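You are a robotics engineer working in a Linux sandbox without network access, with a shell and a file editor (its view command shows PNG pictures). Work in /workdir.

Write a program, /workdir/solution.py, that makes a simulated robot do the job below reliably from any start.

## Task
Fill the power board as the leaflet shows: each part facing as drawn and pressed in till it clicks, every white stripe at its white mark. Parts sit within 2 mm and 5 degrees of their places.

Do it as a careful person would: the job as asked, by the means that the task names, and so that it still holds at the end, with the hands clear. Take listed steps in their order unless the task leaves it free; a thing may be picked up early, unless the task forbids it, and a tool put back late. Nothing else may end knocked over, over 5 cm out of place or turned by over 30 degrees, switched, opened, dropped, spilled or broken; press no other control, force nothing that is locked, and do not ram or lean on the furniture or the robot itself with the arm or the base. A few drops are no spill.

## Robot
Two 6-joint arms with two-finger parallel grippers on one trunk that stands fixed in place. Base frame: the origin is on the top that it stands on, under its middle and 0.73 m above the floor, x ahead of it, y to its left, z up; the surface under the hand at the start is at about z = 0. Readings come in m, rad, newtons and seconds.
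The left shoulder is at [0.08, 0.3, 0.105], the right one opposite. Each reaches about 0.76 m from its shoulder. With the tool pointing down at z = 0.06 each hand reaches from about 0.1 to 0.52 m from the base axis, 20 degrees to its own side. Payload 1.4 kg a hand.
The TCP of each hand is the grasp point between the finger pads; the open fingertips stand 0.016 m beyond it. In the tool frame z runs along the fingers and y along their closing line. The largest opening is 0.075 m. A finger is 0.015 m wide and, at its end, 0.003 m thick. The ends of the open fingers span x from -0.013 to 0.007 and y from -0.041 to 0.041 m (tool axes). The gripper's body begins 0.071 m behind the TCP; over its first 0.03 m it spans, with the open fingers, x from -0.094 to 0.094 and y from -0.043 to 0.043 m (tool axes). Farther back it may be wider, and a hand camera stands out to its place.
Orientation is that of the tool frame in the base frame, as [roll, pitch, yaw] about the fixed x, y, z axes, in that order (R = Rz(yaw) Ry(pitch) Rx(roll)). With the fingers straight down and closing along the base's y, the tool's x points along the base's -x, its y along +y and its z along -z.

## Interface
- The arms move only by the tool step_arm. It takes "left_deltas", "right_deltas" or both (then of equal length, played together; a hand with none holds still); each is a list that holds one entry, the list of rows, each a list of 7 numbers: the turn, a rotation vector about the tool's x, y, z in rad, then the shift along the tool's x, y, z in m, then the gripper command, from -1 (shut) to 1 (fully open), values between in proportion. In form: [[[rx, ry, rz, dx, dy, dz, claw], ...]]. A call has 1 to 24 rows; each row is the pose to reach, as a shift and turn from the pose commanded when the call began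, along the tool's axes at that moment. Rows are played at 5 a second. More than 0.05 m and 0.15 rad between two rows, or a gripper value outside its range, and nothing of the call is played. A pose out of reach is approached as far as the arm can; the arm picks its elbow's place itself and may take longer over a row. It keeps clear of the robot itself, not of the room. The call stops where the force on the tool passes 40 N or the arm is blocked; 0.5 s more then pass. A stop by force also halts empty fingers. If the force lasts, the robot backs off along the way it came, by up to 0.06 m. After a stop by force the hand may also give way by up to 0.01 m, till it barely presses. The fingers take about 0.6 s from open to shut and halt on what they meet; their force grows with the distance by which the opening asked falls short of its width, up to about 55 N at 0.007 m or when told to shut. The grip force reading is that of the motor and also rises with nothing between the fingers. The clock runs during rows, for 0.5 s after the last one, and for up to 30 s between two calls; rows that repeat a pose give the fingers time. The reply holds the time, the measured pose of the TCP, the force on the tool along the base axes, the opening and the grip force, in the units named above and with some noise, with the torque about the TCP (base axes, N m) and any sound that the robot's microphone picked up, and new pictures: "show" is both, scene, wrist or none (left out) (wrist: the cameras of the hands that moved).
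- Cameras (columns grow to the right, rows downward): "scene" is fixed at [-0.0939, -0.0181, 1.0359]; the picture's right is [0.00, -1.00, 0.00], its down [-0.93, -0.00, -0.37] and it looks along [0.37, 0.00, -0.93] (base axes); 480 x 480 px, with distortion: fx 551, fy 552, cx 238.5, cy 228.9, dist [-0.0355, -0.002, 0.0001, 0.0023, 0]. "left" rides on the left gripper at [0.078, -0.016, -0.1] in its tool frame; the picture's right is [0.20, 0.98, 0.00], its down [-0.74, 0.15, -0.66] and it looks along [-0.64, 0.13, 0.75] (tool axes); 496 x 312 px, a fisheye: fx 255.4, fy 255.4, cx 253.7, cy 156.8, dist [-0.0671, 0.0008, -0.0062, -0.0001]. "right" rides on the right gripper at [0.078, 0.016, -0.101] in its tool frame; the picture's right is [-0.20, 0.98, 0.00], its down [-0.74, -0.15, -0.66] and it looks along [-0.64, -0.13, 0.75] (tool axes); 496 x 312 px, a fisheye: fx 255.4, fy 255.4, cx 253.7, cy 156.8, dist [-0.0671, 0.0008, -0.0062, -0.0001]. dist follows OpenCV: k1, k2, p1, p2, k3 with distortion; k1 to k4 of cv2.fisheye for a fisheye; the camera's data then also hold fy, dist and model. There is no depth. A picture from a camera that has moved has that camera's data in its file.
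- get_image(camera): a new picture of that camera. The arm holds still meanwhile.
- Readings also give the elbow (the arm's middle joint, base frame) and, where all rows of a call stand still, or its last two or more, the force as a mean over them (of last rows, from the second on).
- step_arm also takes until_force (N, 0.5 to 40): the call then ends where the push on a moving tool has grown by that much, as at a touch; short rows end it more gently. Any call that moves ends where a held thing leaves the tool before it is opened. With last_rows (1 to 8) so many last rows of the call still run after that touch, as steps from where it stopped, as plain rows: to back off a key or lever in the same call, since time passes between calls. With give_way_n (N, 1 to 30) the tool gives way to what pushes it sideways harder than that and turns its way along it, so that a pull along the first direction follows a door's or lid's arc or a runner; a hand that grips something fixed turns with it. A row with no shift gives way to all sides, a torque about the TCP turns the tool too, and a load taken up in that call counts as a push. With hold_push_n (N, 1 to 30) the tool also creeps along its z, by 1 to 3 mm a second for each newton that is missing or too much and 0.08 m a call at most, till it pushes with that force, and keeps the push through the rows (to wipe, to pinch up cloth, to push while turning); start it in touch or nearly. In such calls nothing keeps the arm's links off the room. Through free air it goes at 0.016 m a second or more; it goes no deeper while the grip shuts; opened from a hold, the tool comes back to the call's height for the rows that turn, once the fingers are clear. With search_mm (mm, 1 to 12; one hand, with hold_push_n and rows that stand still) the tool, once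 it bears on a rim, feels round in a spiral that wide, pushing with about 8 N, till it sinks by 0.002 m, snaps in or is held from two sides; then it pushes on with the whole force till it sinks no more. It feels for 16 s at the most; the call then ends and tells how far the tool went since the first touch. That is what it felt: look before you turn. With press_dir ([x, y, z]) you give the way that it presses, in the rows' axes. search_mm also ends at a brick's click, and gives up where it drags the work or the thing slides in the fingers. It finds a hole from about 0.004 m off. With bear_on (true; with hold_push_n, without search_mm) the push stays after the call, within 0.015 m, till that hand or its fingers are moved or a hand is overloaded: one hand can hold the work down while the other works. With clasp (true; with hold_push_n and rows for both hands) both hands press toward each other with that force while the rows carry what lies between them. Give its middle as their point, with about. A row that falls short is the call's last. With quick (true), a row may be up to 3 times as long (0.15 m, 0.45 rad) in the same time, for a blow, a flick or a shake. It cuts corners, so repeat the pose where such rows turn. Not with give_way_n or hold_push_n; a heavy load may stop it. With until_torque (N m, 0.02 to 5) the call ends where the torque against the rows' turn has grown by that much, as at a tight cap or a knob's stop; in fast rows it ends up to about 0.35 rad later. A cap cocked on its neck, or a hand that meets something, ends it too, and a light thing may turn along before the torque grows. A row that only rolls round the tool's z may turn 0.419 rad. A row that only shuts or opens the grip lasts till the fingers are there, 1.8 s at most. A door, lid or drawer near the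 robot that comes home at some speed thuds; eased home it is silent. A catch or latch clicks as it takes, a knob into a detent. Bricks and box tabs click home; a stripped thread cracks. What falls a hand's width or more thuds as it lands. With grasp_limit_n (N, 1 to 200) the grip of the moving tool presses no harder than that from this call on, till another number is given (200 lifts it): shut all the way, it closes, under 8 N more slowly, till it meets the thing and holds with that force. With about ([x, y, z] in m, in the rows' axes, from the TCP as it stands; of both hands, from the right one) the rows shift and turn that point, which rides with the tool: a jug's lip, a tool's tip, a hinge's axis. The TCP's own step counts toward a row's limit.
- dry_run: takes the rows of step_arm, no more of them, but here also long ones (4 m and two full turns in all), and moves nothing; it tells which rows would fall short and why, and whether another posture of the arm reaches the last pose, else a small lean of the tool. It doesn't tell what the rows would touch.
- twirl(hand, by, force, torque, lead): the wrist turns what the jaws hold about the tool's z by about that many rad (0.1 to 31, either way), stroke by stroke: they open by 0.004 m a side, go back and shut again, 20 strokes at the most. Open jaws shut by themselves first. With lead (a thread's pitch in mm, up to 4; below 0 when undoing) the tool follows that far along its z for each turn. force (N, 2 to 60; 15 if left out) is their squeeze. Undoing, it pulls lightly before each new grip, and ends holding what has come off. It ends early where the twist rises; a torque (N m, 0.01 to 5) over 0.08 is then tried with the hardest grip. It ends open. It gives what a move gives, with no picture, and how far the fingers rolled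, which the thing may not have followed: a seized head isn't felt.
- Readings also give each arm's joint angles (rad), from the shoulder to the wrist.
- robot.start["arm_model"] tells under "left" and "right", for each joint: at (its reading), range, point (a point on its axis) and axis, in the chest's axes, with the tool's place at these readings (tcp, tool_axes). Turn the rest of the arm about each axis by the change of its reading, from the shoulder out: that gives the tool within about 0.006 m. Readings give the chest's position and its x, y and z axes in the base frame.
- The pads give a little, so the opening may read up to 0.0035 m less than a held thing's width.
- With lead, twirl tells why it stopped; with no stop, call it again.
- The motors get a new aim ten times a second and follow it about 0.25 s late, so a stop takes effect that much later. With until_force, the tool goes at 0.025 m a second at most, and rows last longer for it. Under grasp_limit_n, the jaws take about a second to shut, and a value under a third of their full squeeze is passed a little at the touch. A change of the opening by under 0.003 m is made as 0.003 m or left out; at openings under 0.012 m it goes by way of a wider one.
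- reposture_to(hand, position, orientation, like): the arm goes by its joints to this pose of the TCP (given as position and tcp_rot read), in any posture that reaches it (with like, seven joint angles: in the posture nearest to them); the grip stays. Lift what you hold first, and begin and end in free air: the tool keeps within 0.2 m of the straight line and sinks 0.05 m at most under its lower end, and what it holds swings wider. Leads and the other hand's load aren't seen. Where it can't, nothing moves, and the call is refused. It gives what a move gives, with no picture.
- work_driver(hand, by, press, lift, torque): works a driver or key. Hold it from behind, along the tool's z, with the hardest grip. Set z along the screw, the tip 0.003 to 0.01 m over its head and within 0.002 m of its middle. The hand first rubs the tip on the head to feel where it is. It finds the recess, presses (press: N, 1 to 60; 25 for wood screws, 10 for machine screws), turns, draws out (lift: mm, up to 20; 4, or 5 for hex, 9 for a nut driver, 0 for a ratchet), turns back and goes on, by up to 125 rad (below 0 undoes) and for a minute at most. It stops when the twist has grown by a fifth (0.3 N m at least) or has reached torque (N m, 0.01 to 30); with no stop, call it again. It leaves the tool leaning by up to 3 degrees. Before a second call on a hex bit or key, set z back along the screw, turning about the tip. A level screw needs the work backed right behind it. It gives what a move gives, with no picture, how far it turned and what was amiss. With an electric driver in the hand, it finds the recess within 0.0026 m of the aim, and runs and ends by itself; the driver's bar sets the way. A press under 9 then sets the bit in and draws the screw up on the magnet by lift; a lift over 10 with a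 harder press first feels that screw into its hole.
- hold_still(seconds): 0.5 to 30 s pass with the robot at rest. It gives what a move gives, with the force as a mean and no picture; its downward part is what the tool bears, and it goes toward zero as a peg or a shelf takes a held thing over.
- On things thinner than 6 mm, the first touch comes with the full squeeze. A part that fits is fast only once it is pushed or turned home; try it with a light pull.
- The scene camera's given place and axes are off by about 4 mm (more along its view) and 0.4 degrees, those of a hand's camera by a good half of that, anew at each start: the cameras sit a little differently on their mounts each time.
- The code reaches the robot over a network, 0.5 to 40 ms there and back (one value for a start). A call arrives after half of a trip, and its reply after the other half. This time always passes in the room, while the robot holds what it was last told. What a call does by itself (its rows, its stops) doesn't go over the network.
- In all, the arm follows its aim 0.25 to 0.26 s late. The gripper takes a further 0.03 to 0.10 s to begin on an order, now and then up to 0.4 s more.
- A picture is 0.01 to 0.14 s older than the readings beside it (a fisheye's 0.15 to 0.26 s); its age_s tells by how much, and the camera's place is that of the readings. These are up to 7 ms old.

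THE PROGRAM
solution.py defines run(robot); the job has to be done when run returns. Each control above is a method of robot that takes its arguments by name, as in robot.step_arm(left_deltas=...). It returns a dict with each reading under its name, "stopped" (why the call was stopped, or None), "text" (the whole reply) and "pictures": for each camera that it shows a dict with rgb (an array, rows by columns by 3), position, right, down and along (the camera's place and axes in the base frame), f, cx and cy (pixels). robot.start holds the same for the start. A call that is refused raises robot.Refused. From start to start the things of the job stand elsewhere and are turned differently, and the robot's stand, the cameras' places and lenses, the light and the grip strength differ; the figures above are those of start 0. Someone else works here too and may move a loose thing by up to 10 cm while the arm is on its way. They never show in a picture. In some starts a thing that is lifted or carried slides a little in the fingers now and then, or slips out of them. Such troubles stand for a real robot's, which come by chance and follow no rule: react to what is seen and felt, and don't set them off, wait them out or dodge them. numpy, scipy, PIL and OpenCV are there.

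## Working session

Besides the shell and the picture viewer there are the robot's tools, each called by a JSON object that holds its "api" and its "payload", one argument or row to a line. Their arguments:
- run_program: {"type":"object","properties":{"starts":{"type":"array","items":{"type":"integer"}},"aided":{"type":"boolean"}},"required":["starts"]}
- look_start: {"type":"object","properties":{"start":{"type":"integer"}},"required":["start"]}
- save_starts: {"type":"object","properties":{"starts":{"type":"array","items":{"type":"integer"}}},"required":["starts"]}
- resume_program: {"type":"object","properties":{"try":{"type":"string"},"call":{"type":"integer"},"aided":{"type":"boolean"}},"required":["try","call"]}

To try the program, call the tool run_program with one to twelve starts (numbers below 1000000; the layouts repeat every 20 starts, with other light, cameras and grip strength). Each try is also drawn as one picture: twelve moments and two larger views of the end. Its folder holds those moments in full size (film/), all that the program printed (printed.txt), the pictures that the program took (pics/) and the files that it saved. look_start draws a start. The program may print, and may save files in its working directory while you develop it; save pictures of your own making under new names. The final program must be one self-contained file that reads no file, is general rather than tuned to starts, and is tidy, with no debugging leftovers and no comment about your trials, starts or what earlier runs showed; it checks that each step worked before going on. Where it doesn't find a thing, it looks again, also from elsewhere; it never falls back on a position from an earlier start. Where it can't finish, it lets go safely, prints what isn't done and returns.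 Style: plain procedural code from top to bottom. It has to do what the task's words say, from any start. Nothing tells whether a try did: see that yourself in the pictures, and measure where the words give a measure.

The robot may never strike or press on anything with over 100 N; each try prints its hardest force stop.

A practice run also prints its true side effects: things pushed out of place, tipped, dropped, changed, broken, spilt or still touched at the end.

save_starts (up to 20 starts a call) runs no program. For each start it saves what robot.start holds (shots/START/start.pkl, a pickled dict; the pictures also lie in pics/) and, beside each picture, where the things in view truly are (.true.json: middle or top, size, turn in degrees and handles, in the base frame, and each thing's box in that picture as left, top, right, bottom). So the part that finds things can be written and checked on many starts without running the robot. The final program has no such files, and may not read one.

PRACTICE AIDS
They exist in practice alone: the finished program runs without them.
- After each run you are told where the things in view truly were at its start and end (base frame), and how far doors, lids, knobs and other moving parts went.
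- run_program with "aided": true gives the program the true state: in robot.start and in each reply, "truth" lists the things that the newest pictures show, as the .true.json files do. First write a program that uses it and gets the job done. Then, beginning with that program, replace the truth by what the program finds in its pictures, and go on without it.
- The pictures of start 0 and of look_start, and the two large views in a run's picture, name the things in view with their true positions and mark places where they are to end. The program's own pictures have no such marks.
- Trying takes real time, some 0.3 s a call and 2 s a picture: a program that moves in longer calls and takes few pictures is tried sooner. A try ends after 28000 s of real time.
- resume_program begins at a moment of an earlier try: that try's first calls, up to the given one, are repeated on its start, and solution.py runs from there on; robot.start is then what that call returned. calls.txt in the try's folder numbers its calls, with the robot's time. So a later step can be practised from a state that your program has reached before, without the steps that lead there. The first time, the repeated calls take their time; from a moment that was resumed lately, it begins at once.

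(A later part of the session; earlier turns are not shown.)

```bash
cd /workdir; ls; cat src/60_handling.py
```

```text
__pycache__
an1.py
ba.py
ba2.py
build.py
cal1.pkl
cal1.py
cal2.pkl
cal2.py
cal3.py
cal4.pkl
cam.py
carve.py
crops.py
dev.py
dev_old.py
drv.py
drv_bias.py
drv_check.py
drv_jam.py
drv_probe.py
drv_resume.py
drv_short.py
dry.py
dry2.py
dry3.py
ed.py
exp_insert.py
exset.py
exv.py
fake.py
fitdev.py
fits.pkl
fuses.py
fv.py
inerr.py
kin.py
lib.py
mfit.py
mosaic.png
nth.py
obs.pkl
obs.py
offl.py
ortho.py
pics
pk.py
plan1.py
plot.py
pmap.py
refits.py
rfv.py
runs
sheet.py
shots
show.py
sock.py
sol_stub.py
solution.py
src
start0
svy.py
t1.py
t10.py
t11.py
t12.py
t13.py
t14.py
t15.py
t16.py
t17.py
t2.py
t3.py
t4.py
t5.py
t6.py
t7.py
t8.py
t9.py
tr.sh
truth.py
two.sh
v


# ---------------------------------------------------------------- handling

def parked(hand):
    return joints_for(hand, pose(turn(0.3 * SIDE[hand] * Z) @ turn(-0.3 * Y) @ np.diag([-1, 1, -1]), [0.3, 0.42 * SIDE[hand], 0.17]))


def park(hand):
    return abs(true_joints(hand) - parked(hand)).max() < 0.06 or travel(hand, parked(hand), rest=1)


def reach(hand, G):
    """Brings the hand to the pose G, and the other arm out of its way."""
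    goal, other = joints_for(hand, G), OTHER[hand]
    if not within_limits(goal, 0):
        return False
    if ball_distance(body_balls(hand, goal), body_balls(other, true_joints(other))) < 0.07:
        park(other)
    return travel(hand, goal) or (park(other) and travel(hand, goal)) or (park(hand) and travel(hand, goal))


def pose_over(hand, G, way):
    """A pose some centimetres from G along the way, leant and set outward if need be, from which the arm can travel freely."""
    outward = unit((G[:3, 3] - shoulder(hand)) * [1, 1, 0])
    height, lean, out = grid(np.arange(0.02, 0.1, 0.01), np.array([0, 0.1, 0.2, 0.3, -0.15, -0.3]), np.array([0, 0.4]))
    poses = pose(Rotation.from_rotvec(lean[:, None] * np.cross(outward, Z)).as_matrix() @ G[:3, :3],
                 G[:3, 3] + height[:, None] * (way + out[:, None] * outward))
    q = joints_for(hand, poses)
    worth = np.minimum(clearance(hand, q, all_blocks()), 0.022) - 0.02 * abs(lean) - 0.015 * out - 0.1 * abs(height - 0.05)
    return poses[np.where(within_limits(q, 0.03), worth, -1).argmax()]


def back_away(hand, way, distance=0.015):
    """Draws the hand straight back a little, and then on into free air."""
    G = true_tool(hand)
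    glide(hand, shift(distance * way) @ G, 0.006, 0)
    glide(hand, pose_over(hand, G, way), rest=0)


def steering(view):
    """What takes a pose as a hand's picture has it into the pose to command."""
    return true_tool(view.hand) @ inverse(tool_in(view, view.hand))


def hold(hand, thing, T):
    thing.hand, thing.pose, now.held[hand], now.gripped[hand] = hand, inverse(T), thing, width_of(hand)


def let_go(hand, wider):
    thing, now.held[hand] = now.held[hand], None
    if thing.hand == hand:
        thing.hand, thing.pose, thing.clearness = None, inverse(board_pose()) @ pose_of(thing), None
    grip(hand, min(now.gripped[hand] + 0.002 + wider, WIDEST))


def close_on(hand, grasp, opening):
    """Shuts the fingers, and opens them again unless they have come to the width of the grasp."""
    if -0.005 < grip(hand, 0) - grasp.width < 0.002:
        return True
    grip(hand, opening)
    return False


def differs(thing, A, B, distance, angle):
    """Whether two poses of a thing lie farther apart than this."""
    return np.linalg.norm(carry(A, thing.model.middle) - carry(B, thing.model.middle)) > distance or np.linalg.norm(gap(A, B)[:3]) > angle


def pull_out(hand, pad):
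    """Draws the held part's pins out of a pad while the other hand holds that down. Where they don't come out, it lets the part go. Tells whether they have."""
    other, start, point, free = OTHER[hand], true_tool(hand), pose_of(now.held[hand])[:3, 3], False
    options = pinnings(other, pad, now.held[hand])
    costs = pinning_costs(options, hand, start, width_of(hand))
    grip(other, 0)
    if np.isfinite(costs.min()) and travel(other, joints_for(other, shift(0.035 * Z) @ options.G[costs.argmin()])):
        G = options.G[costs.argmin()]
        glide(other, G, 0.008, free=False)
        push(other, carry(G, 0.016 * Z), 26)
        pinned = true_tool(other)[2, 3]
        for force in (6, 9, 12, 12, 14, 14, 16, 16, 18, 18, 20, 20):
            push(hand, point, -force)
            tipped = true_tool(other)[2, 3] - pinned > 0.005
            free = true_tool(hand)[2, 3] - start[2, 3] > 0.014 and not tipped
            if free or tipped:
                break
        glide(hand, shift(0.035 * free * Z) @ start, 0.008, free=False)
        push(other, carry(G, 0.016 * Z), 0)
        glide(other, shift(0.035 * Z) @ G, rest=0)
    park(other)
    if not free:
        let_go(hand, 0.012)
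    return free


def pick(hand, thing, grasp):
    """Takes the thing up. Gives None where it does not lie as planned, else whether the grasp worked."""
    planned, back_out = pose_of(thing), -grasp.G[:3, 2]
    park(OTHER[hand])
    grip(hand, grasp.opening)
    if not reach(hand, pose_over(hand, planned @ grasp.approach, unit(Z + back_out))):
        return False
    for back in (0.025, 0.004):
        view = look(hand)
        check_things(view, thing)
        outline = min(pose_of(thing) @ flips_of(thing.kind), key=lambda P: np.linalg.norm(gap(P, planned)[:3]))
        flipped = differs(thing, planned, pose_of(thing), 1, 0.5) and not thing.fumbles
        if thing.clearness is None or flipped or differs(thing, planned, outline, 0.008, 0.17):
            if back < 0.01:
                back_away(hand, back_out)
            return None
        G = steering(view) @ outline @ grasp.approach
        if glide(hand, G @ shift(-back * Z)):
            back_away(hand, back_out)
            return False
        settle(hand, G @ shift(-back * Z), 0.0015)
    glide(hand, G, free=False)
    if not close_on(hand, grasp, grasp.opening):
        back_away(hand, back_out)
        return False
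    pad = pad_under(thing)
    hold(hand, thing, inverse(pose_of(thing)) @ outline @ grasp.T)
    free = pad is None or pull_out(hand, pad)
    back_away(hand, Z)
    if free:
        hold_look(hand, 1.3)
    return free


def hand_over(giver, thing, way):
    """Passes the thing to the other hand. Gives None where it does not sit as planned, else whether the new grasp worked."""
    taker, planned, opening = OTHER[giver], thing.pose, min(way.take.width + 0.014, WIDEST)
    grip(taker, opening)
    if not (reach(giver, way.P @ inverse(thing.pose)) and travel(taker, joints_for(taker, pose_of(thing) @ way.take.T @ shift(-0.045 * Z)))):
        return False
    hold_look(giver)
    for back in (0.022, 0):
        view = look(taker)
        score, P = refit([view], thing, spread_about(thing.model, pose_of(thing), 0.03, 0.003), back > 0)
        if differs(thing, planned, thing.pose, 0.005, 0.14) or score < 0.1:
            glide(taker, true_tool(taker) @ shift(-0.025 * Z), rest=0)
            return None if score >= 0.1 else False
        G = steering(view) @ P @ way.take.T @ shift(-back * Z)
        arrived = not glide(taker, G) and miss_of(taker, G) < 0.008
        if not arrived:
            break
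        settle(taker, G, 0.0012)
    if not (arrived and close_on(taker, way.take, opening)):
        glide(taker, true_tool(taker) @ shift(-0.045 * Z), rest=0)
        hold_look(giver, 1.3)
        return False
    hold(taker, thing, way.take.T)
    let_go(giver, 0.009)
    glide(giver, true_tool(giver) @ shift(-0.05 * Z), rest=0)
    glide(taker, true_tool(taker) @ shift(-0.03 * Z))
    hold_look(taker)
    return True


def shove(hand, thing, plan):
    """Sets the shut fingertips behind the part or on it, and moves it along the bench."""
    planned, load = middle_of(thing), -4 * Z * plan.on_top
    park(OTHER[hand])
    grip(hand, 0)
    if reach(hand, pose_over(hand, plan.G, Z)):
        for height in (0.025, 0.004 * plan.on_top):
            view = look(hand)
            check_things(view, thing)
            G = steering(view) @ shift(middle_of(thing) - planned) @ plan.G
            glide(hand, shift(height * Z) @ G)
            settle(hand, shift(height * Z) @ G, 0.0015)
        J = jacobian(hand, true_joints(hand), shift(G[:3, 3] + 0.016 * G[:3, 2]))[3:]
        start, end = (shift(J / STIFFNESS @ J.T @ (load + pull * unit(plan.way)) + load / 2000 + pull * plan.way) @ G for pull in (0, 1))
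        path = joints_for(hand, np.r_[[start], line(start, end)])
        if np.isfinite(path).all():
            follow(hand, path, 0.004, 0.07, 2, free=False)
            moved = (true_tool(hand) - G)[:3, 3] * [1, 1, 0] - 0.004 * unit(plan.way)
            thing.pose = inverse(board_pose()) @ shift(moved * (0.5 if plan.on_top else 1)) @ pose_of(thing)
        back_away(hand, Z)
    grip(hand, 0.03)


def lies_handy(fuse, P, place):
    """Whether a fuse that is let go at the pose P can be taken from the bench straight to the place."""
    flat = pose(turn(np.arctan2(-P[0, 1], P[1, 1]) * Z), carry(P, fuse.model.middle) * [1, 1, 0])
    return any(way_on(hand, fuse, place, pickings(hand, fuse, flat)) for hand in HANDS)


def put_down(hand, place=None):
    """Lays the held thing on the freest piece of bench that the hand can reach; a fuse, so that it can go on to the place."""
    thing, blocks = now.held[hand], all_blocks()
    x, y, lean, roll = grid(np.arange(0.16, 0.45, 0.03), SIDE[hand] * np.arange(0, 0.36, 0.03), np.array([-0.4, 0, 0.4]), np.arange(-2, 3) * 0.7)
    R = turns(2, np.arctan2(y - shoulder(hand)[1], x - shoulder(hand)[0]) + roll) @ turns(1, lean) @ np.diag([-1, 1, -1])
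    low = np.r_[carry(thing.pose, thing.model.corners), hand_balls(hand, width_of(hand))[:, :3] + 0.002 * Z]
    G = pose(R, np.stack([x, y, 0.001 - (R[:, 2] @ low.T).min(1)], -1))
    G = G[reachable(hand, G, 0.03, 0.1)]
    middles = carry(G @ thing.pose, thing.model.middle[None])[:, 0]
    room = np.minimum(clearance(hand, joints_for(hand, G), blocks[1:]), 0.025) - 0.5 * middles[:, 2] - np.maximum(0.17 - middles[:, 0], 0) \
        + 0.7 * np.minimum(block_distances(np.insert(middles, 3, 0, -1)[:, None], blocks[1:])[:, 0], 0.07)
    G = G[np.argsort(-room)]
    handy = (M for M in G[:120:4] if place is not None and thing.kind == PLACES[place][0] == "fuse" and lies_handy(thing, M @ thing.pose, place))
    for M in [*islice(handy, 2), *G[:4]]:
        if reach(hand, pose_over(hand, M, Z)):
            glide(hand, M, 0.008, free=False)
            break
    let_go(hand, 0.014)
    back_away(hand, Z)


# ---------------------------------------------------------------- pressing parts home

def seat_of(kind):
    """The height over its place at which a part stands when it misses, its play along x and y, and its pins' reach."""
    reach = {"control card": 27, "rectifier": 19}.get(kind, 16)
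    return np.array([*{"fuse": (7, 1.4, 1), "control card": (7.4, 0.9, 1)}.get(kind, (4.7, 1.1, 1.1)), reach]) * MM


def back_off(hand, G, point):
    """A small change of every joint that lifts the point by 4 mm and otherwise only turns the tool about it."""
    twists = now.chance.normal(size=(1500, 3)) * 0.023
    steps = np.linalg.solve(jacobian(hand, joints_for(hand, G), shift(point)), np.c_[twists, np.tile(0.004 * Z, (len(twists), 1))].T).T
    stirred = np.minimum(abs(steps) / [0.011, 0.018, 0.018, 0.018, 0.018, 0.018], 1).min(1)
    return steps[(stirred - 6 * np.linalg.norm(twists, axis=1) - (steps[:, 1] > 0) - 1.0 * ~within_limits(joints_for(hand, G) + steps, 0.015)).argmax()]


def peck(hand, G, point, step):
    """Sets the tool down lightly at the pose G. Each joint comes in from the same side every time, so friction errs alike."""
    q, way = joints_for(hand, G), -np.sign(step)
    ahead, back = (leads(hand, q, sign * way) + sign * way * BACKLASH for sign in (1, -1))
    up = np.eye(6)[1] * -0.003 / np.hypot(*(point - shoulder(hand))[:2])
    hover = q - joint_errors(hand, q) + up + ahead
    first = hover - ahead + step + back
    rows = [*spaced(hand, np.array([now.aim[hand], first]), 0.03, 0.1), first, *np.linspace(hover + step, hover, 4), hover, hover,
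            *[hover - k * up for k in (1, 2, 3.2, 3.2)]]
    now.strained[hand] = True
    return play({hand: np.clip(rows, LIMITS[:, 0] + 0.003, LIMITS[:, 1] - 0.003)})


def sight_errors(thing, view):
    """Draws of how far (x, y, z, heading) a held part may truly be from where its hand's camera sees it."""
    ray = unit(carry(pose_in(view, thing), thing.model.middle) - view.camera[:3, 3])
    across = 0.00035 if view.marks >= 6 else 0.0007
    draws = now.chance.normal(size=(2000, 4)) * [across, across, across, 0.025 if thing.kind == "capacitor" else 0.008]
    draws[:, :3] += (0.0004 if view.paired else 0.001) * now.chance.normal(size=(2000, 1)) * ray
    return draws * np.where(np.arange(2000) % 5 == 0, 2.5, 1)[:, None]


def best_aim(kind, errors, misses):
    """Where to set the part down next (x, y, z, heading), given where it has come to stand without entering."""
    touch, play_x, play_y, arm = seat_of(kind)

    def astray(v):
        return np.hypot(v[..., 0] / play_x, v[..., 1] / play_y) + abs(v[..., 3]) * arm / play_x

    weights = np.ones(len(errors))
    for miss in misses:
        weights *= 1 - 0.8 / (1 + astray(miss + errors) ** 8)
    if misses and kind != "fuse":
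        weights *= np.exp(-0.5 * ((np.median([miss[2] for miss in misses]) + errors[:, 2] - touch) / 0.0003) ** 2) + 0.01
    weights /= weights.sum()
    aims = -np.r_[[weights @ errors], errors[now.chance.choice(len(errors), 100, p=weights)]]
    return aims[(np.exp(-0.5 * (astray(aims[:, None] + errors) / 1.2) ** 2) @ weights).argmax()]


def offset_from(place, view):
    """How far (x, y, z, heading) a hand's picture has the held part from its place."""
    return gap(place_pose(place), pose_in(view, now.held[view.hand]))[[3, 4, 5, 2]]


def press(hand, point, stands=lambda: False, twist=0):
    """Pushes ever harder at the point till the part clicks, unless it proves under a mild push to stand on its pins.
    A twist turns it to and fro meanwhile. Tells whether it clicked."""
    clicks, height = now.clicks, true_tool(hand)[2, 3]
    for force, turned in [(7, 0), (12, 0), (17, 0), (22, 0)] + [(22, k * twist) for k in (1, -2, 1) if twist] + [(26, 0), (30, 0), (34, 0)]:
        if push(hand, point, force, turned) or now.clicks > clicks or height - true_tool(hand)[2, 3] > 0.018 or (force == 12 and stands()):
            break
    push(hand, point, 0)
    return now.clicks > clicks


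def on_clips(thing, place):
    """Whether the thing is a fuse that lies along the clips of this place."""
    P = inverse(place_pose(place)) @ pose_of(thing)
    return thing.kind == PLACES[place][0] == "fuse" and abs(P[1, 1]) > 0.95 and (abs(carry(P, thing.model.middle) - 0.008 * Z) < (0.004, 0.009, 0.008)).all()


def bring_tips(hand, R, point, height):
    """Brings the shut fingertips of the tool, whose axes are R, to a height over the point. Gives the tool's pose for the point itself."""
    G = pose(R, point - R @ (PAD + 0.008 * Z))
    glide(hand, shift(height * Z) @ G)
    settle(hand, shift(height * Z) @ G, 0.0015)
    return G


def ease_off_stop(hand, R, end, inward):
    """Pushes at the end of a fuse that rides on an end stop, till it lies between the stops."""
    G = bring_tips(hand, R, end - 0.007 * inward, 0.014)
    glide(hand, G, 0.005, free=False)
    for force in (2, 3, 4, 6, 9, 12):
        if (true_tool(hand) - G)[:3, 3] @ inward > 0.011 or push(hand, end, force, along=inward - 0.2 * Z):
            break
    push(hand, end, 0)
    glide(hand, shift(0.016 * Z) @ G, 0.008, 0)


def press_on_top(hand, thing, place, stuck=False):
    """Pushes a fuse that lies on its clips home with the shut fingertips, which stand over it. Tells whether it has clicked."""
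    clicks, over, axis = now.clicks, true_tool(hand), board_pose()[:3, 1]
    for _ in range(5):
        view = look(hand)
        score, P = refit([view], thing, spread_about(thing.model, pose_of(thing), (0.03 + 0.07 * stuck, 0.03, 0.03), 0.002))
        thing.pose, middle = inverse(board_pose()) @ P, carry(P, thing.model.middle)
        if now.clicks > clicks or score < 0.65 or not on_clips(thing, place):
            break
        along = (middle - place_pose(place)[:3, 3]) @ axis
        if stuck or abs(along) > 0.0025:
            side = np.sign(along + 0.015 * P[2, 1] * (P[:3, 1] @ axis))
            end = place_pose(place)[:3, 3] + (along + 0.019 * side) * axis + 0.0085 * Z
            ease_off_stop(hand, over[:3, :3], carry(steering(view), end), -side * axis)
            stuck = False
        else:
            top = carry(steering(view), middle) + 0.005 * Z
            glide(hand, shift(-0.002 * Z) @ bring_tips(hand, over[:3, :3], top, 0.004), 0.004, free=False)
            stuck = now.clicks == clicks and not press(hand, top)
        if now.clicks > clicks:
            break
        glide(hand, shift(0.01 * Z) @ true_tool(hand), 0.006, 0)
        glide(hand, over)
    return now.clicks > clicks


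def leave_on_clips(hand):
    """Lets go of the fuse and shuts the fingers over it. Tells whether they have shut clear of it."""
    holding = true_tool(hand)
    let_go(hand, 0.006)
    for height in (0.019, 0.03):
        glide(hand, shift(height * Z) @ holding, 0.006, 0)
        if grip(hand, 0) < 0.005:
            return True
        grip(hand, now.gripped[hand] + 0.008)
    return False


def push_home(thing, place):
    """Comes back to a fuse that has been left on its clips and pushes it home."""
    options = [(hand, fittings(hand, thing, place, grasps_of("fuse"))) for hand in HANDS]
    options = [(grasps.cost[0] + now.chance.normal(0, 2), hand, shift(0.019 * Z) @ grasps.G[0]) for hand, grasps in options if len(grasps.G)]
    _, hand, G = min(options, key=lambda option: option[0])
    park(OTHER[hand])
    grip(hand, 0)
    if reach(hand, pose_over(hand, G, Z)):
        glide(hand, G)
        if press_on_top(hand, thing, place, middle_of(thing)[2] < place_pose(place)[2, 3] + 0.009):
            seated(thing, place)
        back_away(hand, Z)


def seek_and_press(hand, thing, place, view):
    """Sets the held part down on its place, again and again, till it enters and can be pressed home.
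    Gives None where it has slid too far in the fingers, else whether it clicked."""
    (touch, play_x, play_y, _), watched, planned, clicks = seat_of(thing.kind), view.paired, thing.pose, now.clicks
    steer, errors, misses, bias = steering(view), sight_errors(thing, view), [], np.zeros(4)
    step = back_off(hand, true_tool(hand), pose_of(thing)[:3, 3])
    for tries in range(1, 9):
        aim = best_aim(thing.kind, errors, misses)
        P = steer @ place_pose(place) @ pose(turn((aim - bias)[3] * Z), (aim - bias)[:3] + (THROAT if thing.kind == "fuse" else touch) * Z)
        if not within_limits(joints_for(hand, P @ inverse(thing.pose)), 0) or peck(hand, P @ inverse(thing.pose), P[:3, 3], step):
            break
        view = hold_look(hand, 0.5, watched)
        landed = offset_from(place, view)
        if now.clicks > clicks or view.score < 0.1 or landed[2] > touch + 0.012:
            break
        if differs(thing, planned, thing.pose, 0.006, 0.2):
            return None
        if thing.kind == "fuse":
            between_stops = abs(landed[1]) < (play_y if landed[2] < touch - 0.0005 else 0.0004 + 0.00007 * tries)
            if abs(landed[0]) < play_x and between_stops and landed[2] < touch + 0.001:
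                if leave_on_clips(hand):
                    press_on_top(hand, thing, place)
                break
        elif np.hypot(*(landed - aim)[:2]) < 0.003:
            standing = max(landed[2] - 0.0009, touch - 0.0022)
            if press(hand, pose_of(thing)[:3, 3], lambda: offset_from(place, hold_look(hand, 0.5, watched))[2] > standing, 0.07 * (thing.kind == "capacitor")):
                break
        misses.append(landed)
        bias += np.clip(landed - aim, [-0.003, -0.003, 0, -0.05], [0.003, 0.003, 0, 0.05]) * max(0.9 / tries, 0.35)
        glide(hand, shift(max(touch + aim[2] + 0.005 - landed[2], 0.003) * Z) @ true_tool(hand), 0.004, 0)
        if not now.sure[hand]:
            glide(hand, shift(0.01 * Z) @ true_tool(hand), 0.004, 0)
            set_aim(hand)
    return now.clicks > clicks


def insert(hand, thing, place, grasp):
    """Brings the held part over its place and presses it home. Gives None where it does not sit in the fingers as planned, else whether it clicked."""
    thing.pose = thing.pose @ inverse(grasp.same)
    planned, over = thing.pose, shift((seat_of(thing.kind)[0] + 0.008) * Z) @ place_pose(place)
    if not reach(hand, pose_over(hand, over @ inverse(thing.pose), Z)):
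        return False
    view = hold_look(hand)
    if differs(thing, planned, thing.pose, 0.004, 0.15):
        return None
    glide(hand, steering(view) @ over @ inverse(thing.pose))
    watched = watch(OTHER[hand], thing)
    if not watched:
        park(OTHER[hand])
    view = hold_look(hand, 1, watched)
    clicked = None if differs(thing, planned, thing.pose, 0.006, 0.2) else seek_and_press(hand, thing, place, view)
    if clicked:
        if thing.hand:
            let_go(hand, 0.007)
        seated(thing, place)
    back_away(hand, Z)
    return clicked
```

```bash
cd /workdir; cat src/30_motion.py; cat src/45_looking.py
```

```text
# ---------------------------------------------------------------- motion

# How far an aim must lead a moving joint (mrad): friction, friction per N m of load, offset, offset per N m; and the doubt of each.
LEADS = np.array([[5, 0, 0, 0], [5.5, 2.2, 0, 0], [5, 2.1, 0, -0.8], [11, 4, 0, 0], [12, 8, 0, 0], [12, 0, 0, 0]]) * MM
LEAD_DOUBTS = np.array([[2, 0, 1, 0], [3, 0.6, 2, 0.6], [3, 0.6, 2, 0.8], [3, 6, 2, 6], [4, 8, 2, 8], [4, 0, 2, 0]]) * MM
STIFFNESS = np.array([80, 80, 80, 10, 10, 10])
WIDEST = 0.075


def note(reply):
    now.reading, now.clicks = reply, now.clicks + ("snap" in reply["text"])
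    return reply


def check_loads():
    """Raises InterruptedError where a held thing has left the fingers."""
    for hand, thing in now.held.items():
        if thing and width_of(hand) < 0.5 * now.gripped[hand]:
            now.held[hand] = None
            lose(thing)
            raise InterruptedError(f"the {thing.kind} has slipped out of the fingers")


def play(aims, opening=None, **options):
    """Commands the hands through rows of joint angles; aims and opening are keyed by hand. Returns why it stopped."""
    now.opening.update(opening or {})
    count, first = max(len(rows) for rows in aims.values()), 0
    aims = {hand: np.array([rows[min(i, len(rows) - 1)] for i in range(count)]) for hand, rows in aims.items()}
    while first < count:
        deltas, last = {}, min(first + 24, count)
        for hand, rows in aims.items():
            origin, claw = tool_pose(hand, now.aim[hand]), float(np.clip(2 * now.opening[hand] / WIDEST - 1, -1, 1))
            deltas[hand] = [gap(origin, G).tolist() + [claw] for G in tool_pose(hand, rows[first:last])]
            last = min([last] + [first + i for i, row in enumerate(deltas[hand]) if np.linalg.norm(row[:3]) > 2.5])
        try:
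            reply = note(now.robot.step_arm(**{hand + "_deltas": [rows[:last - first]] for hand, rows in deltas.items()}, **options))
        except now.robot.Refused as refusal:
            return str(refusal)
        trouble = reply["stopped"] or ("out of reach" if "out of reach" in reply["text"] else None)
        for hand in HANDS:
            if reply["stopped"] or (trouble and hand in aims):
                now.aim[hand], now.sure[hand] = read_joints(hand), False
            elif hand in aims:
                now.aim[hand] = aims[hand][last - 1]
        check_loads()
        if trouble:
            return trouble
        first = last
    return None


def spaced(hand, path, shift_step, turn_step):
    """Rows along a path of joint angles, no farther apart than the steps."""
    fine = np.concatenate([np.linspace(a, b, 12, endpoint=False) for a, b in zip(path, path[1:])] + [path[-1:]])
    G = tool_pose(hand, fine)
    D = inverse(G[:-1]) @ G[1:]
    turned = np.arccos(np.clip((np.trace(D[:, :3, :3], axis1=1, axis2=2) - 1) / 2, -1, 1))
    steps = np.maximum.reduce([np.linalg.norm(D[:, :3, 3], axis=1) / shift_step, turned / turn_step,
                               abs(np.diff(fine, axis=0)).max(1) / (1.2 * turn_step)])
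    along = np.r_[0, np.cumsum(steps + 1e-9)]
    pace = np.r_[0.5, np.ones(max(int(along[-1] - 0.3), 0)), 0.6, 0.2]
    wanted = np.cumsum(pace) / pace.sum() * along[-1]
    return np.stack([np.interp(wanted, along, fine[:, j]) for j in range(6)], -1)


def lead_terms(hand, q, way):
    torques = np.r_[0, weight_torques(hand, q), 0]
    return np.stack([way, way * abs(torques), np.ones(6), torques], -1)


def leads(hand, q, way):
    """How far the aims must lie beyond the joints to move them this way, as learnt from the latest moves."""
    terms = lead_terms(hand, q, way)
    expected = (terms * LEADS).sum(1)
    for j in range(6):
        moves = [move for move in now.moves[hand][-80:] if move.telling[j]]
        if moves:
            F, places = np.array([terms[j]] + [move.terms[j] for move in moves]), np.array([q] + [move.q for move in moves])
            near = np.exp(-((places[:, None] - places) ** 2).sum(-1) / 0.4 ** 2)
            K = F * LEAD_DOUBTS[j] ** 2 @ F.T + 0.0025 ** 2 * (near * (1 + np.outer(F[:, 0], F[:, 0])) + 1.5 * np.eye(len(F)))
            expected[j] += K[0, 1:] @ np.linalg.solve(K[1:, 1:], [move.strain[j] for move in moves] - F[1:] @ LEADS[j])
    return expected


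def follow(hand, path, shift_step, turn_step, rest, free=True, **options):
    """Makes the true joint angles follow the path, leading each joint by its friction. Returns why it stopped."""
    start, read = true_joints(hand), read_joints(hand)
    rows = spaced(hand, np.array([start, *path]), shift_step, turn_step)
    steps = np.diff(np.r_[[start], rows], axis=0)
    errors = np.linspace(joint_errors(hand, read), joint_errors(hand, rows[-1]), len(rows) + 1)[1:]
    lead = np.where(steps > 0, *[leads(hand, rows[-1], way * np.ones(6)) + way * BACKLASH for way in (1, -1)])
    aims = np.where(abs(rows - start).max(0) > 0.001, rows - errors + lead, now.aim[hand])
    aims = list(np.clip(aims, LIMITS[:, 0] + 0.003, LIMITS[:, 1] - 0.003))
    now.strained[hand] = not free
    trouble = play({hand: aims + aims[-1:] * rest}, **options)
    if free and now.sure[hand] and not trouble:
        q, way = read_joints(hand), np.sign(steps[-1])
        telling = ((q - read) * way > 0.006) & (steps[-3:].sum(0) * way > 0.006)
        now.moves[hand].append(Record(q=q, terms=lead_terms(hand, q, way), strain=now.aim[hand] - q, telling=telling))
    return trouble


def travel(hand, goal, rest=3):
    """Moves the arm through free air to these true joint angles: briskly where it finds much room, else slowly.
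    It halts at each corner of its way, so as not to cut it. Tells whether it got there."""
    for margin, pace in ((0.035, 1), (0.027, 0.65), (0.02, 0.4), (0.02, 0.3)):
        if not now.sure[hand]:
            set_aim(hand)
        path = find_way(hand, goal, all_blocks(), margin)
        if path and not any(follow(hand, [q], 0.07 * pace, 0.28 * pace, rest if q is goal else 1, quick=True) for q in path):
            return True
    return False


def line(A, B, count=5):
    """Poses along the straight way from A to B."""
    v = gap(A, B)
    return np.array([A @ nudge(v * k / count) for k in range(1, count + 1)])


def glide(hand, G, step=0.012, rest=3, **options):
    """Moves the tool straight to the true pose G."""
    path = joints_for(hand, line(true_tool(hand), G))
    path = path[np.isfinite(path).all(1)]
    return follow(hand, path, step, 0.07, rest, **options) if len(path) else "out of reach"


def miss_of(hand, G, weights=(0.02, 0.02, 0.03, 1, 1, 1)):
    """How far the tool is from the pose G; a turn counts by what it does a little way off."""
    return np.linalg.norm(gap(true_tool(hand), G) * weights)


def settle(hand, G, tolerance=0.001, weights=(0.02, 0.02, 0.03, 1, 1, 1), tries=5):
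    """Works off what friction has left between the tool and the pose G. Joints move in small jerks, so it stirs as few as will do."""
    for _ in range(tries):
        q, here = true_joints(hand), true_tool(hand)
        miss, J = gap(here, G) * weights, jacobian(hand, q, here) * np.array(weights)[:, None]
        choices = []
        for moving in np.stack(grid(*[(0, 1)] * 6), -1):
            step = np.linalg.solve((J * moving).T @ (J * moving) + 0.02 ** 2 * np.eye(6), (J * moving).T @ miss)
            if (abs(step) >= 0.003 * moving).all() and within_limits(q + step, 0.015):
                choices.append((((miss - J @ step) ** 2).sum() + ((J * moving * 0.0025) ** 2).sum() + ((0.03 * step) ** 2).sum(), step))
        step = min(choices, key=lambda choice: choice[0])[1] if choices else np.zeros(6)
        if np.linalg.norm(miss) < tolerance or not step.any() or follow(hand, [q + step], 0.02, 0.1, 0):
            break
    return miss_of(hand, G, weights) < 2 * tolerance


def push(hand, point, force, twist=0, along=-Z):
    """Bears on what the tool touches at the point with this force, by straining each joint as much as that takes. The twist turns it about the upright."""
    q, J = read_joints(hand), jacobian(hand, true_joints(hand), shift(point))
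    strain = force * along @ J[3:] / STIFFNESS
    way = np.clip(strain / 0.01, -1, 1) * [1, 1, 1, 0, 0, 0]
    aim = np.clip(q + strain + leads(hand, q, way) + np.linalg.lstsq(J, twist * np.eye(6)[2], 0.005)[0], LIMITS[:, 0] + 0.003, LIMITS[:, 1] - 0.003)
    count = max(3, int(abs(aim - now.aim[hand]).sum() / 0.1) + 1)
    now.strained[hand] = True
    return play({hand: [*np.linspace(now.aim[hand], aim, count + 1)[1:], aim]})


def grip(hand, opening):
    """Opens or shuts the fingers and gives the width that they come to."""
    play({hand: [now.aim[hand]] * 3}, {hand: opening})
    return width_of(hand)


def set_aim(hand):
    """Gives the arm an absolute aim where it stands, so that what it is commanded is known again."""
    q = np.clip(read_joints(hand), LIMITS[:, 0] + 0.02, LIMITS[:, 1] - 0.02)
    G = inverse(now.base[hand]) @ tool_pose(hand, q)
    try:
        note(now.robot.reposture_to(hand=hand, position=G[:3, 3].tolist(), orientation=Rotation.from_matrix(G[:3, :3]).as_euler("xyz").tolist()))
        now.aim[hand], now.sure[hand] = q, True
    except now.robot.Refused:
        pass


def robot_balls(view):
    """The balls of both arms, those of the picture's own hand placed by its camera."""
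    sets = [arm_balls(hand, true_joints(hand)) for hand in HANDS if hand != view.hand]
    return np.concatenate(sets + [move_balls(tool_in(view, hand), hand_balls(hand, width_of(hand))) for hand in HANDS])


def tool_in(view, hand):
    return view.camera @ inverse(camera_mount(hand)) if hand == view.hand else true_tool(hand)


def pose_in(view, thing):
    return tool_in(view, thing.hand) @ thing.pose if thing.hand else pose_of(thing)


def blocks_in(view, but=None):
    return [b for thing in now.things if thing is not but for b in thing_blocks(thing, pose_in(view, thing))]


def make_view(name, picture):
    view = Record(hand=name, lens=now.lens[name], marks=0, rgb=picture["rgb"].astype(np.float32))
    view.grey = view.rgb[..., :2].mean(-1)
    if name == "scene":
        view.camera = given_place(picture) if now.scene is None else board_pose() @ now.scene
    else:
        view.q, view.camera = taut_joints(name), true_tool(name) @ camera_mount(name)
    view.free = np.float32(depth_image(view, robot_balls(view), blocks_in(view)) > 5)
    if name != "scene":
        place_view(view)
    view.balls = robot_balls(view)
    prepare(view)
    return view


def look(name):
    """A new picture. Pictures are older than the readings, so an arm that still trails far behind its aim first gets time to come to rest."""
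    if name in HANDS and not now.strained[name] and abs(now.aim[name] - read_joints(name)).max() > 0.035:
        play({name: [now.aim[name]] * 3})
    return make_view(name, now.robot.get_image(camera=name)["pictures"][name])


def begin(robot):
    now.robot, now.reading, now.sights, now.scene, now.clicks = robot, robot.start, [], None, 0
    now.opening, now.sure, now.held = dict.fromkeys(HANDS, WIDEST), dict.fromkeys(HANDS, False), dict.fromkeys(HANDS)
    now.moves, now.strained, now.gripped, now.clear = {hand: [] for hand in HANDS}, dict.fromkeys(HANDS, False), {}, {}
    now.chance, now.things, now.lost, now.phantoms, now.unseen = np.random.default_rng(0), [], [], [], []
    now.first_errors, now.first_spread = usual_errors()
    now.spread = now.first_spread
    set_errors(now.first_errors)
    pictures = robot.start["pictures"]
    now.lens = {name: {key: picture[key] for key in ("f", "fy", "cx", "cy", "dist", "model")} for name, picture in pictures.items()}
    now.aim = {hand: read_joints(hand) for hand in HANDS}
    now.mount = {hand: inverse(read_tool(hand)) @ given_place(pictures[hand]) for hand in HANDS}
    for hand in HANDS:
        own = Record(lens=now.lens[hand], rgb=pictures[hand]["rgb"], camera=now.mount[hand])
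        now.clear[hand] = cv2.erode(np.float32(depth_image(own, hand_balls(hand, WIDEST), []) > 5), np.ones((25, 25)), borderValue=0)


# ---------------------------------------------------------------- keeping track of things by sight

@cache
def flips_of(kind):
    """The turns, end for end and about the upright axis, that leave a part's outline much as it is."""
    if kind == "fuse" or kind not in GRIPS:
        return np.eye(4)[None]
    count, middle = {"capacitor": 36, "choke": 1}.get(kind, 2), np.array(GRIPS[kind][-1][2]) * MM
    over, spin = grid((0, np.pi), np.arange(count) * 2 * np.pi / count)
    return shift(middle) @ pose(turns(0, over) @ turns(2, spin)) @ shift(-middle)


def flip_scores(view, model, poses):
    """The log odds that one picture gives to each flip of a part. But for a capacitor's plain marks, a single picture doesn't prove much."""
    marks, pins = np.array([(marking_score(view, model, P), pin_score(view, model, P)) for P in poses]).T
    if model.kind == "capacitor":
        return marks + pins + np.r_[tab_scores(view, poses[0]), tab_scores(view, poses[36])]
    scores = 0.6 * marks + pins + 12 * likeness(view, model, poses)[0]
    return np.maximum(scores - scores.max(), -5)


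def best_flip(views, thing, P):
    """Adds what the pictures tell to the odds of each flip of the thing. Gives the likeliest flip, and the pose that goes with it."""
    flips, model, rolls = flips_of(thing.kind), thing.model, thing.kind == "capacitor"
    poses = P @ flips
    if len(flips) > 1 and not rolls:
        poses = np.array([best_near(views, model, M, spread_about(model, M, 0.03, 0.0015), 3, 60) for M in poses])
    odds = (0.7 if rolls else 0.9) * thing.odds + sum(flip_scores(view, model, poses) for view in views)
    k = (odds + 0.5 * (np.arange(len(odds)) == 0) * (not rolls)).argmax()
    order = np.einsum("aij,bij->ab", (flips[k] @ flips)[:, :3, :3], flips[:, :3, :3]).argmax(1)
    thing.odds = np.maximum(odds[order] - odds[k], -7 if rolls else -12)
    return flips[k], poses[k]


def refit(views, thing, spread, flip=False):
    """The likeness and the pose of a thing near where it is expected, or farther off if it shows much better there.
    With flip, it may prove to lie the other way round."""
    for view in views:
        view.depth = depth_image(view, view.balls, blocks_in(view, thing))
    expected = pose_in(views[0], thing)
    near, far = best_near(views, thing.model, expected, 1.5 * spread, pull=0.012), best_near(views, thing.model, expected, 9 * spread, 6)
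    surprise = np.sqrt(gap(expected, far) @ np.linalg.solve(spread, gap(expected, far)))
    P, spread = (far, 9 * spread) if np.diff(joint_likeness(views, thing.model, np.array([near, far])))[0] > 0.12 + 0.035 * surprise else (near, spread)
    if flip and len(thing.odds) > 1:
        F, P = best_flip(views, thing, P)
        thing.pose, expected, spread = thing.pose @ F, expected @ F, carry_nudge(F) @ spread @ carry_nudge(F).T
    P = fit_edges(views, thing.model, expected, spread, P)
    if thing.kind == "rectifier" and (fins := fins_astray(views[0], P)):
        P = best_near(views, thing.model, P @ shift(fins * FIN_PITCH * Y), spread_about(thing.model, P, 0.02, 0.001), 4, 60)
        P = fit_edges(views, thing.model, P, spread, P)
    return joint_likeness(views, thing.model, P[None])[0], P


def between_pads(thing):
    """The pose of a held thing, set square and central between the pads."""
    across = thing.pose[1, :3]
    axis = abs(across).argmax()
    round_about = {"capacitor": 2, "fuse": 1}.get(thing.kind, axis)
    closing = np.eye(3)[axis] * np.sign(across[axis]) if axis == round_about else unit(across * (np.arange(3) != round_about))
    middle = np.array(next((grip for grip in GRIPS[thing.kind] if grip[0] == axis), GRIPS[thing.kind][0])[2]) * MM
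    P = shift(PAD) @ pose(turn(np.cross(thing.pose[:3, :3] @ closing, Y))) @ shift(-PAD) @ thing.pose
    return shift(-carry(P, middle)[1] * Y) @ P


def hold_look(hand, doubt=1, watched=False):
    """Looks how the held thing sits in the fingers, also with the other hand's camera if that watches it. Gives the hand's own picture."""
    thing, views = now.held[hand], [look(name) for name in (hand, OTHER[hand])[:1 + watched]]
    view, views = views[0], views[:1] + [second for second in views[1:] if second.marks >= 4]
    may_skew = doubt >= 1 and thing.kind == "control card" and width_of(hand) > 0.036
    if doubt >= 1 and not may_skew:
        thing.pose = between_pads(thing)
    spread = spread_about(thing.model, thing.pose, (0.07, 0.12, 0.07) if may_skew else (0.02, 0.07 * doubt, 0.02), (0.0025 * doubt, 0.0007, 0.0025 * doubt))
    spread[2, 2] += 0.08 ** 2 * (thing.kind == "capacitor")
    (view.score, P), view.paired = refit(views, thing, spread, doubt >= 1), len(views) > 1
    noise = doubt < 1 and not view.paired and not differs(thing, pose_in(view, thing), P, 0.0015, 0.06)
    thing.pose = thing.pose @ nudge(gap(pose_in(view, thing), P) * (0.25 if noise else 1))
    return view


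def lose(thing):
    """Notes that a thing is no longer where it was thought to be."""
    now.lost.append(middle_of(thing))
    now.things = [other for other in now.things if other is not thing]


def presence(view, thing):
    """How much a picture speaks for a fitted part's being at its place (above zero) or against it. Empty clips look a little like a fuse."""
    view.depth = depth_image(view, view.balls, blocks_in(view, thing))
    P = best_near([view], thing.model, pose_of(thing), spread_about(thing.model, pose_of(thing), 0.015, 0.0025), 4, 60)
    (score,), (share,) = likeness(view, thing.model, P[None])
    return score - (0.35 if thing.kind == "fuse" else 0.2) * share if share > 0.3 else 0


def check_things(view, wanted):
    """Fits the wanted thing and its loose neighbours anew. One that shows badly or has moved much has to be examined again."""
    for thing in [t for t in loose_parts() if np.linalg.norm(middle_of(t) - middle_of(wanted)) < 0.09]:
        view.depth = depth_image(view, view.balls, blocks_in(view, thing))
        before = pose_of(thing)
        if likeness(view, thing.model, before[None])[1][0] > (0.15 if thing is wanted else 0.6):
            score, P = refit([view], thing, spread_about(thing.model, before, (0.03, 0.03, 0.08), (0.004, 0.004, 0.001)), thing is wanted)
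            if score < 0.45 * min(thing.clearness or 0.6, 0.8) / (1 + thing.fumbles) or differs(thing, before, P, 0.009, 4):
                thing.clearness = None
            else:
                thing.pose = inverse(board_pose()) @ P


# ---------------------------------------------------------------- surveying the bench

def bench_spots(beyond, step=0.025):
    """Points all over the part of the bench on which things usually lie, and that far beyond it."""
    spots = np.stack(grid(np.arange(0.07 - beyond, 0.58, step), now.errors[1] + np.arange(-0.37 - beyond, 0.38 + beyond, step), [0.015]), -1)
    return spots[block_distances(np.c_[spots + 0.03 * Z, np.zeros(len(spots))], fixed_blocks()) > 0]


def view_quality(hand, cameras, spots):
    """How well the hand's camera would show each spot from each pose, were nothing but its own gripper in the way."""
    seen = carry(inverse(cameras), spots)
    ranges = np.linalg.norm(seen, axis=-1)
    clear = sample(now.clear[hand], project(now.lens[hand], seen), cv2.INTER_NEAREST)
    return clear * np.minimum(0.24 / ranges, 1) ** 2 * np.clip((cameras[:, 2:3, 3] - spots[:, 2]) / ranges * 1.5 - 0.3, 0, 1)


def outlooks(hand, targets, lines, other):
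    """Tool poses at which one of the lines in the camera's frame ends at its target, and the arm is clear of all things and of the other arm's balls."""
    count, chance, mount = len(targets), now.chance, camera_mount(hand)
    R = turns(2, np.arctan2(targets[:, 1] - shoulder(hand)[1], targets[:, 0] - shoulder(hand)[0]) + chance.uniform(-0.5, 0.5, count)) \
        @ turns(0, chance.uniform(-0.8, 0.8, count)) @ turns(1, chance.uniform(-1, 0.8, count)) @ np.diag([-1, 1, -1]) @ turns(2, chance.uniform(-1.9, 1.9, count))
    G = pose(R, targets - (R @ carry(mount, lines)[..., None])[..., 0])
    G = G[within_limits(joints_for(hand, G), 0.1)][:count // 10]
    return G[clearance(hand, joints_for(hand, G), all_blocks(), other) > 0.024] if len(G) else G


def vantage(hand, spots, needs, earlier=(), near=0.2):
    """A tool pose from which the camera sees most of what is needed, unlike the earlier postures, and how much that is."""
    lines = unit([0, -0.3, 1]) * now.chance.uniform(near, 1.6 * near, (4000, 1))
    G = outlooks(hand, spots[now.chance.choice(len(spots), len(lines), p=needs / needs.sum())], lines, body_balls(OTHER[hand], parked(OTHER[hand])))
    if len(G) == 0:
        return None, 0
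    worth = view_quality(hand, G @ camera_mount(hand), spots) @ needs
    for before in earlier:
        worth *= 1 - 0.8 * np.exp(-((joints_for(hand, G) - before) ** 2).sum(1) / 1.2 ** 2)
    return G[worth.argmax()], worth.max()


def unhidden(eyes, points, balls, blocks):
    """For each eye and point, whether none of the balls and blocks stands between the two."""
    probes = points[:, None] + unit(eyes[:, None] - points)[:, :, None] * np.arange(0.003, 0.12, 0.009)[:, None]
    probes = np.concatenate([probes, np.full(probes.shape[:-1] + (1,), 0.001)], -1)
    return np.array([(ball_distance(some, balls) > 0) & (block_distances(some, blocks).min(1) > 0) for some in probes])


def watch(hand, thing):
    """Brings the free hand's camera to where it sees the board, and the held thing from another side than its holder. Tells whether it is there."""
    holder, tool, middle = thing.hand, true_tool(thing.hand), middle_of(thing)
    stages = joints_for(holder, np.array([shift(-0.015 * Z) @ tool, pose_over(holder, tool, Z)]))
    taken = [body_balls(holder, q) + [0, 0, 0, 0.012] for q in (true_joints(holder), *stages) if np.isfinite(q).all()]
    lines = unit(now.chance.uniform([-0.7, -0.5, 1], [0.7, -0.1, 1], (30000, 3))) * now.chance.uniform(0.16, 0.3, (30000, 1))
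    G = outlooks(hand, np.tile(middle, (len(lines), 1)), lines, np.concatenate(taken))[:200]
    if len(G) == 0:
        return False
    cameras, points = G @ camera_mount(hand), carry(pose_of(thing), thing.model.edge[::len(thing.model.edge) // 25])
    eyes, balls = cameras[:, :3, 3] - middle, np.r_[arm_balls(holder, true_joints(holder)), move_balls(tool, hand_balls(holder, width_of(holder)))]
    marks = carry(board_pose(), np.array(MARKS)[::3] * [MM, MM, 0] + 0.002 * Z)
    shown = [(view_quality(hand, cameras, spots) * unhidden(cameras[:, :3, 3], spots, balls, all_blocks())).mean(1) for spots in (points, marks)]
    across = np.linalg.norm(np.cross(unit(eyes), unit((tool @ camera_mount(holder))[:3, 3] - middle)), axis=1)
    worth = shown[0] * np.sqrt(shown[1]) * across ** 3 / np.linalg.norm(eyes, axis=1)
    return any(travel(hand, joints_for(hand, G[k])) for k in np.argsort(-worth)[:3] if worth[k] > 0)


def find_board():
    """Finds the board roughly in the fixed camera's picture. Tells whether it is there."""
    view = look("scene")
    match, camera = print_search(view, inverse(board_pose()) @ view.camera, 300, np.arange(-3, 4) * 0.04, [0])
    board = view.camera @ inverse(camera)
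    now.first_errors[:4] = *board[:2, 3], BOARD_TOP, np.arctan2(board[1, 0], board[0, 0])
    set_errors(now.first_errors)
    now.scene = register(view, camera, np.diag([0.008] * 3 + [0.008] * 3) ** 2)[0] if match > 0.5 else None
    return match > 0.5


def learn_arm(hand):
    """Looks at the board from several sides to learn how the arm and its camera err. Tells whether it has seen the board."""
    marks, earlier, views = carry(board_pose(), np.array(MARKS) * [MM, MM, 0]), [], []
    for _ in range(9):
        G = vantage(hand, marks, np.ones(len(marks)), earlier)[0]
        if G is not None and reach(hand, G):
            earlier.append(true_joints(hand))
            view = look(hand)
            views += [Record(lens=view.lens, grey=view.grey)] * (view.marks >= 18)
        if len(views) == 5:
            find_fingertips(hand, views)
            break
    return len(views) > 1


def sweep(spots, needs, most):
    """Looks at the spots from one place after another, and gives the pictures one by one."""
    for _ in range(most):
        choices = [(*vantage(hand, spots, needs + 1e-6), hand) for hand in HANDS]
        G, _, hand = max(choices, key=lambda choice: choice[1])
        if G is None:
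            continue
        quality = view_quality(hand, (G @ camera_mount(hand))[None], spots)[0]
        needs *= 1 - 0.4 * quality
        park(OTHER[hand])
        if reach(hand, G):
            view = look(hand)
            view.depth = depth_image(view, view.balls, foot_blocks())
            needs *= 1 - 0.9 * quality * in_sight(view, carry(inverse(view.camera), spots))[1]
            yield view
```

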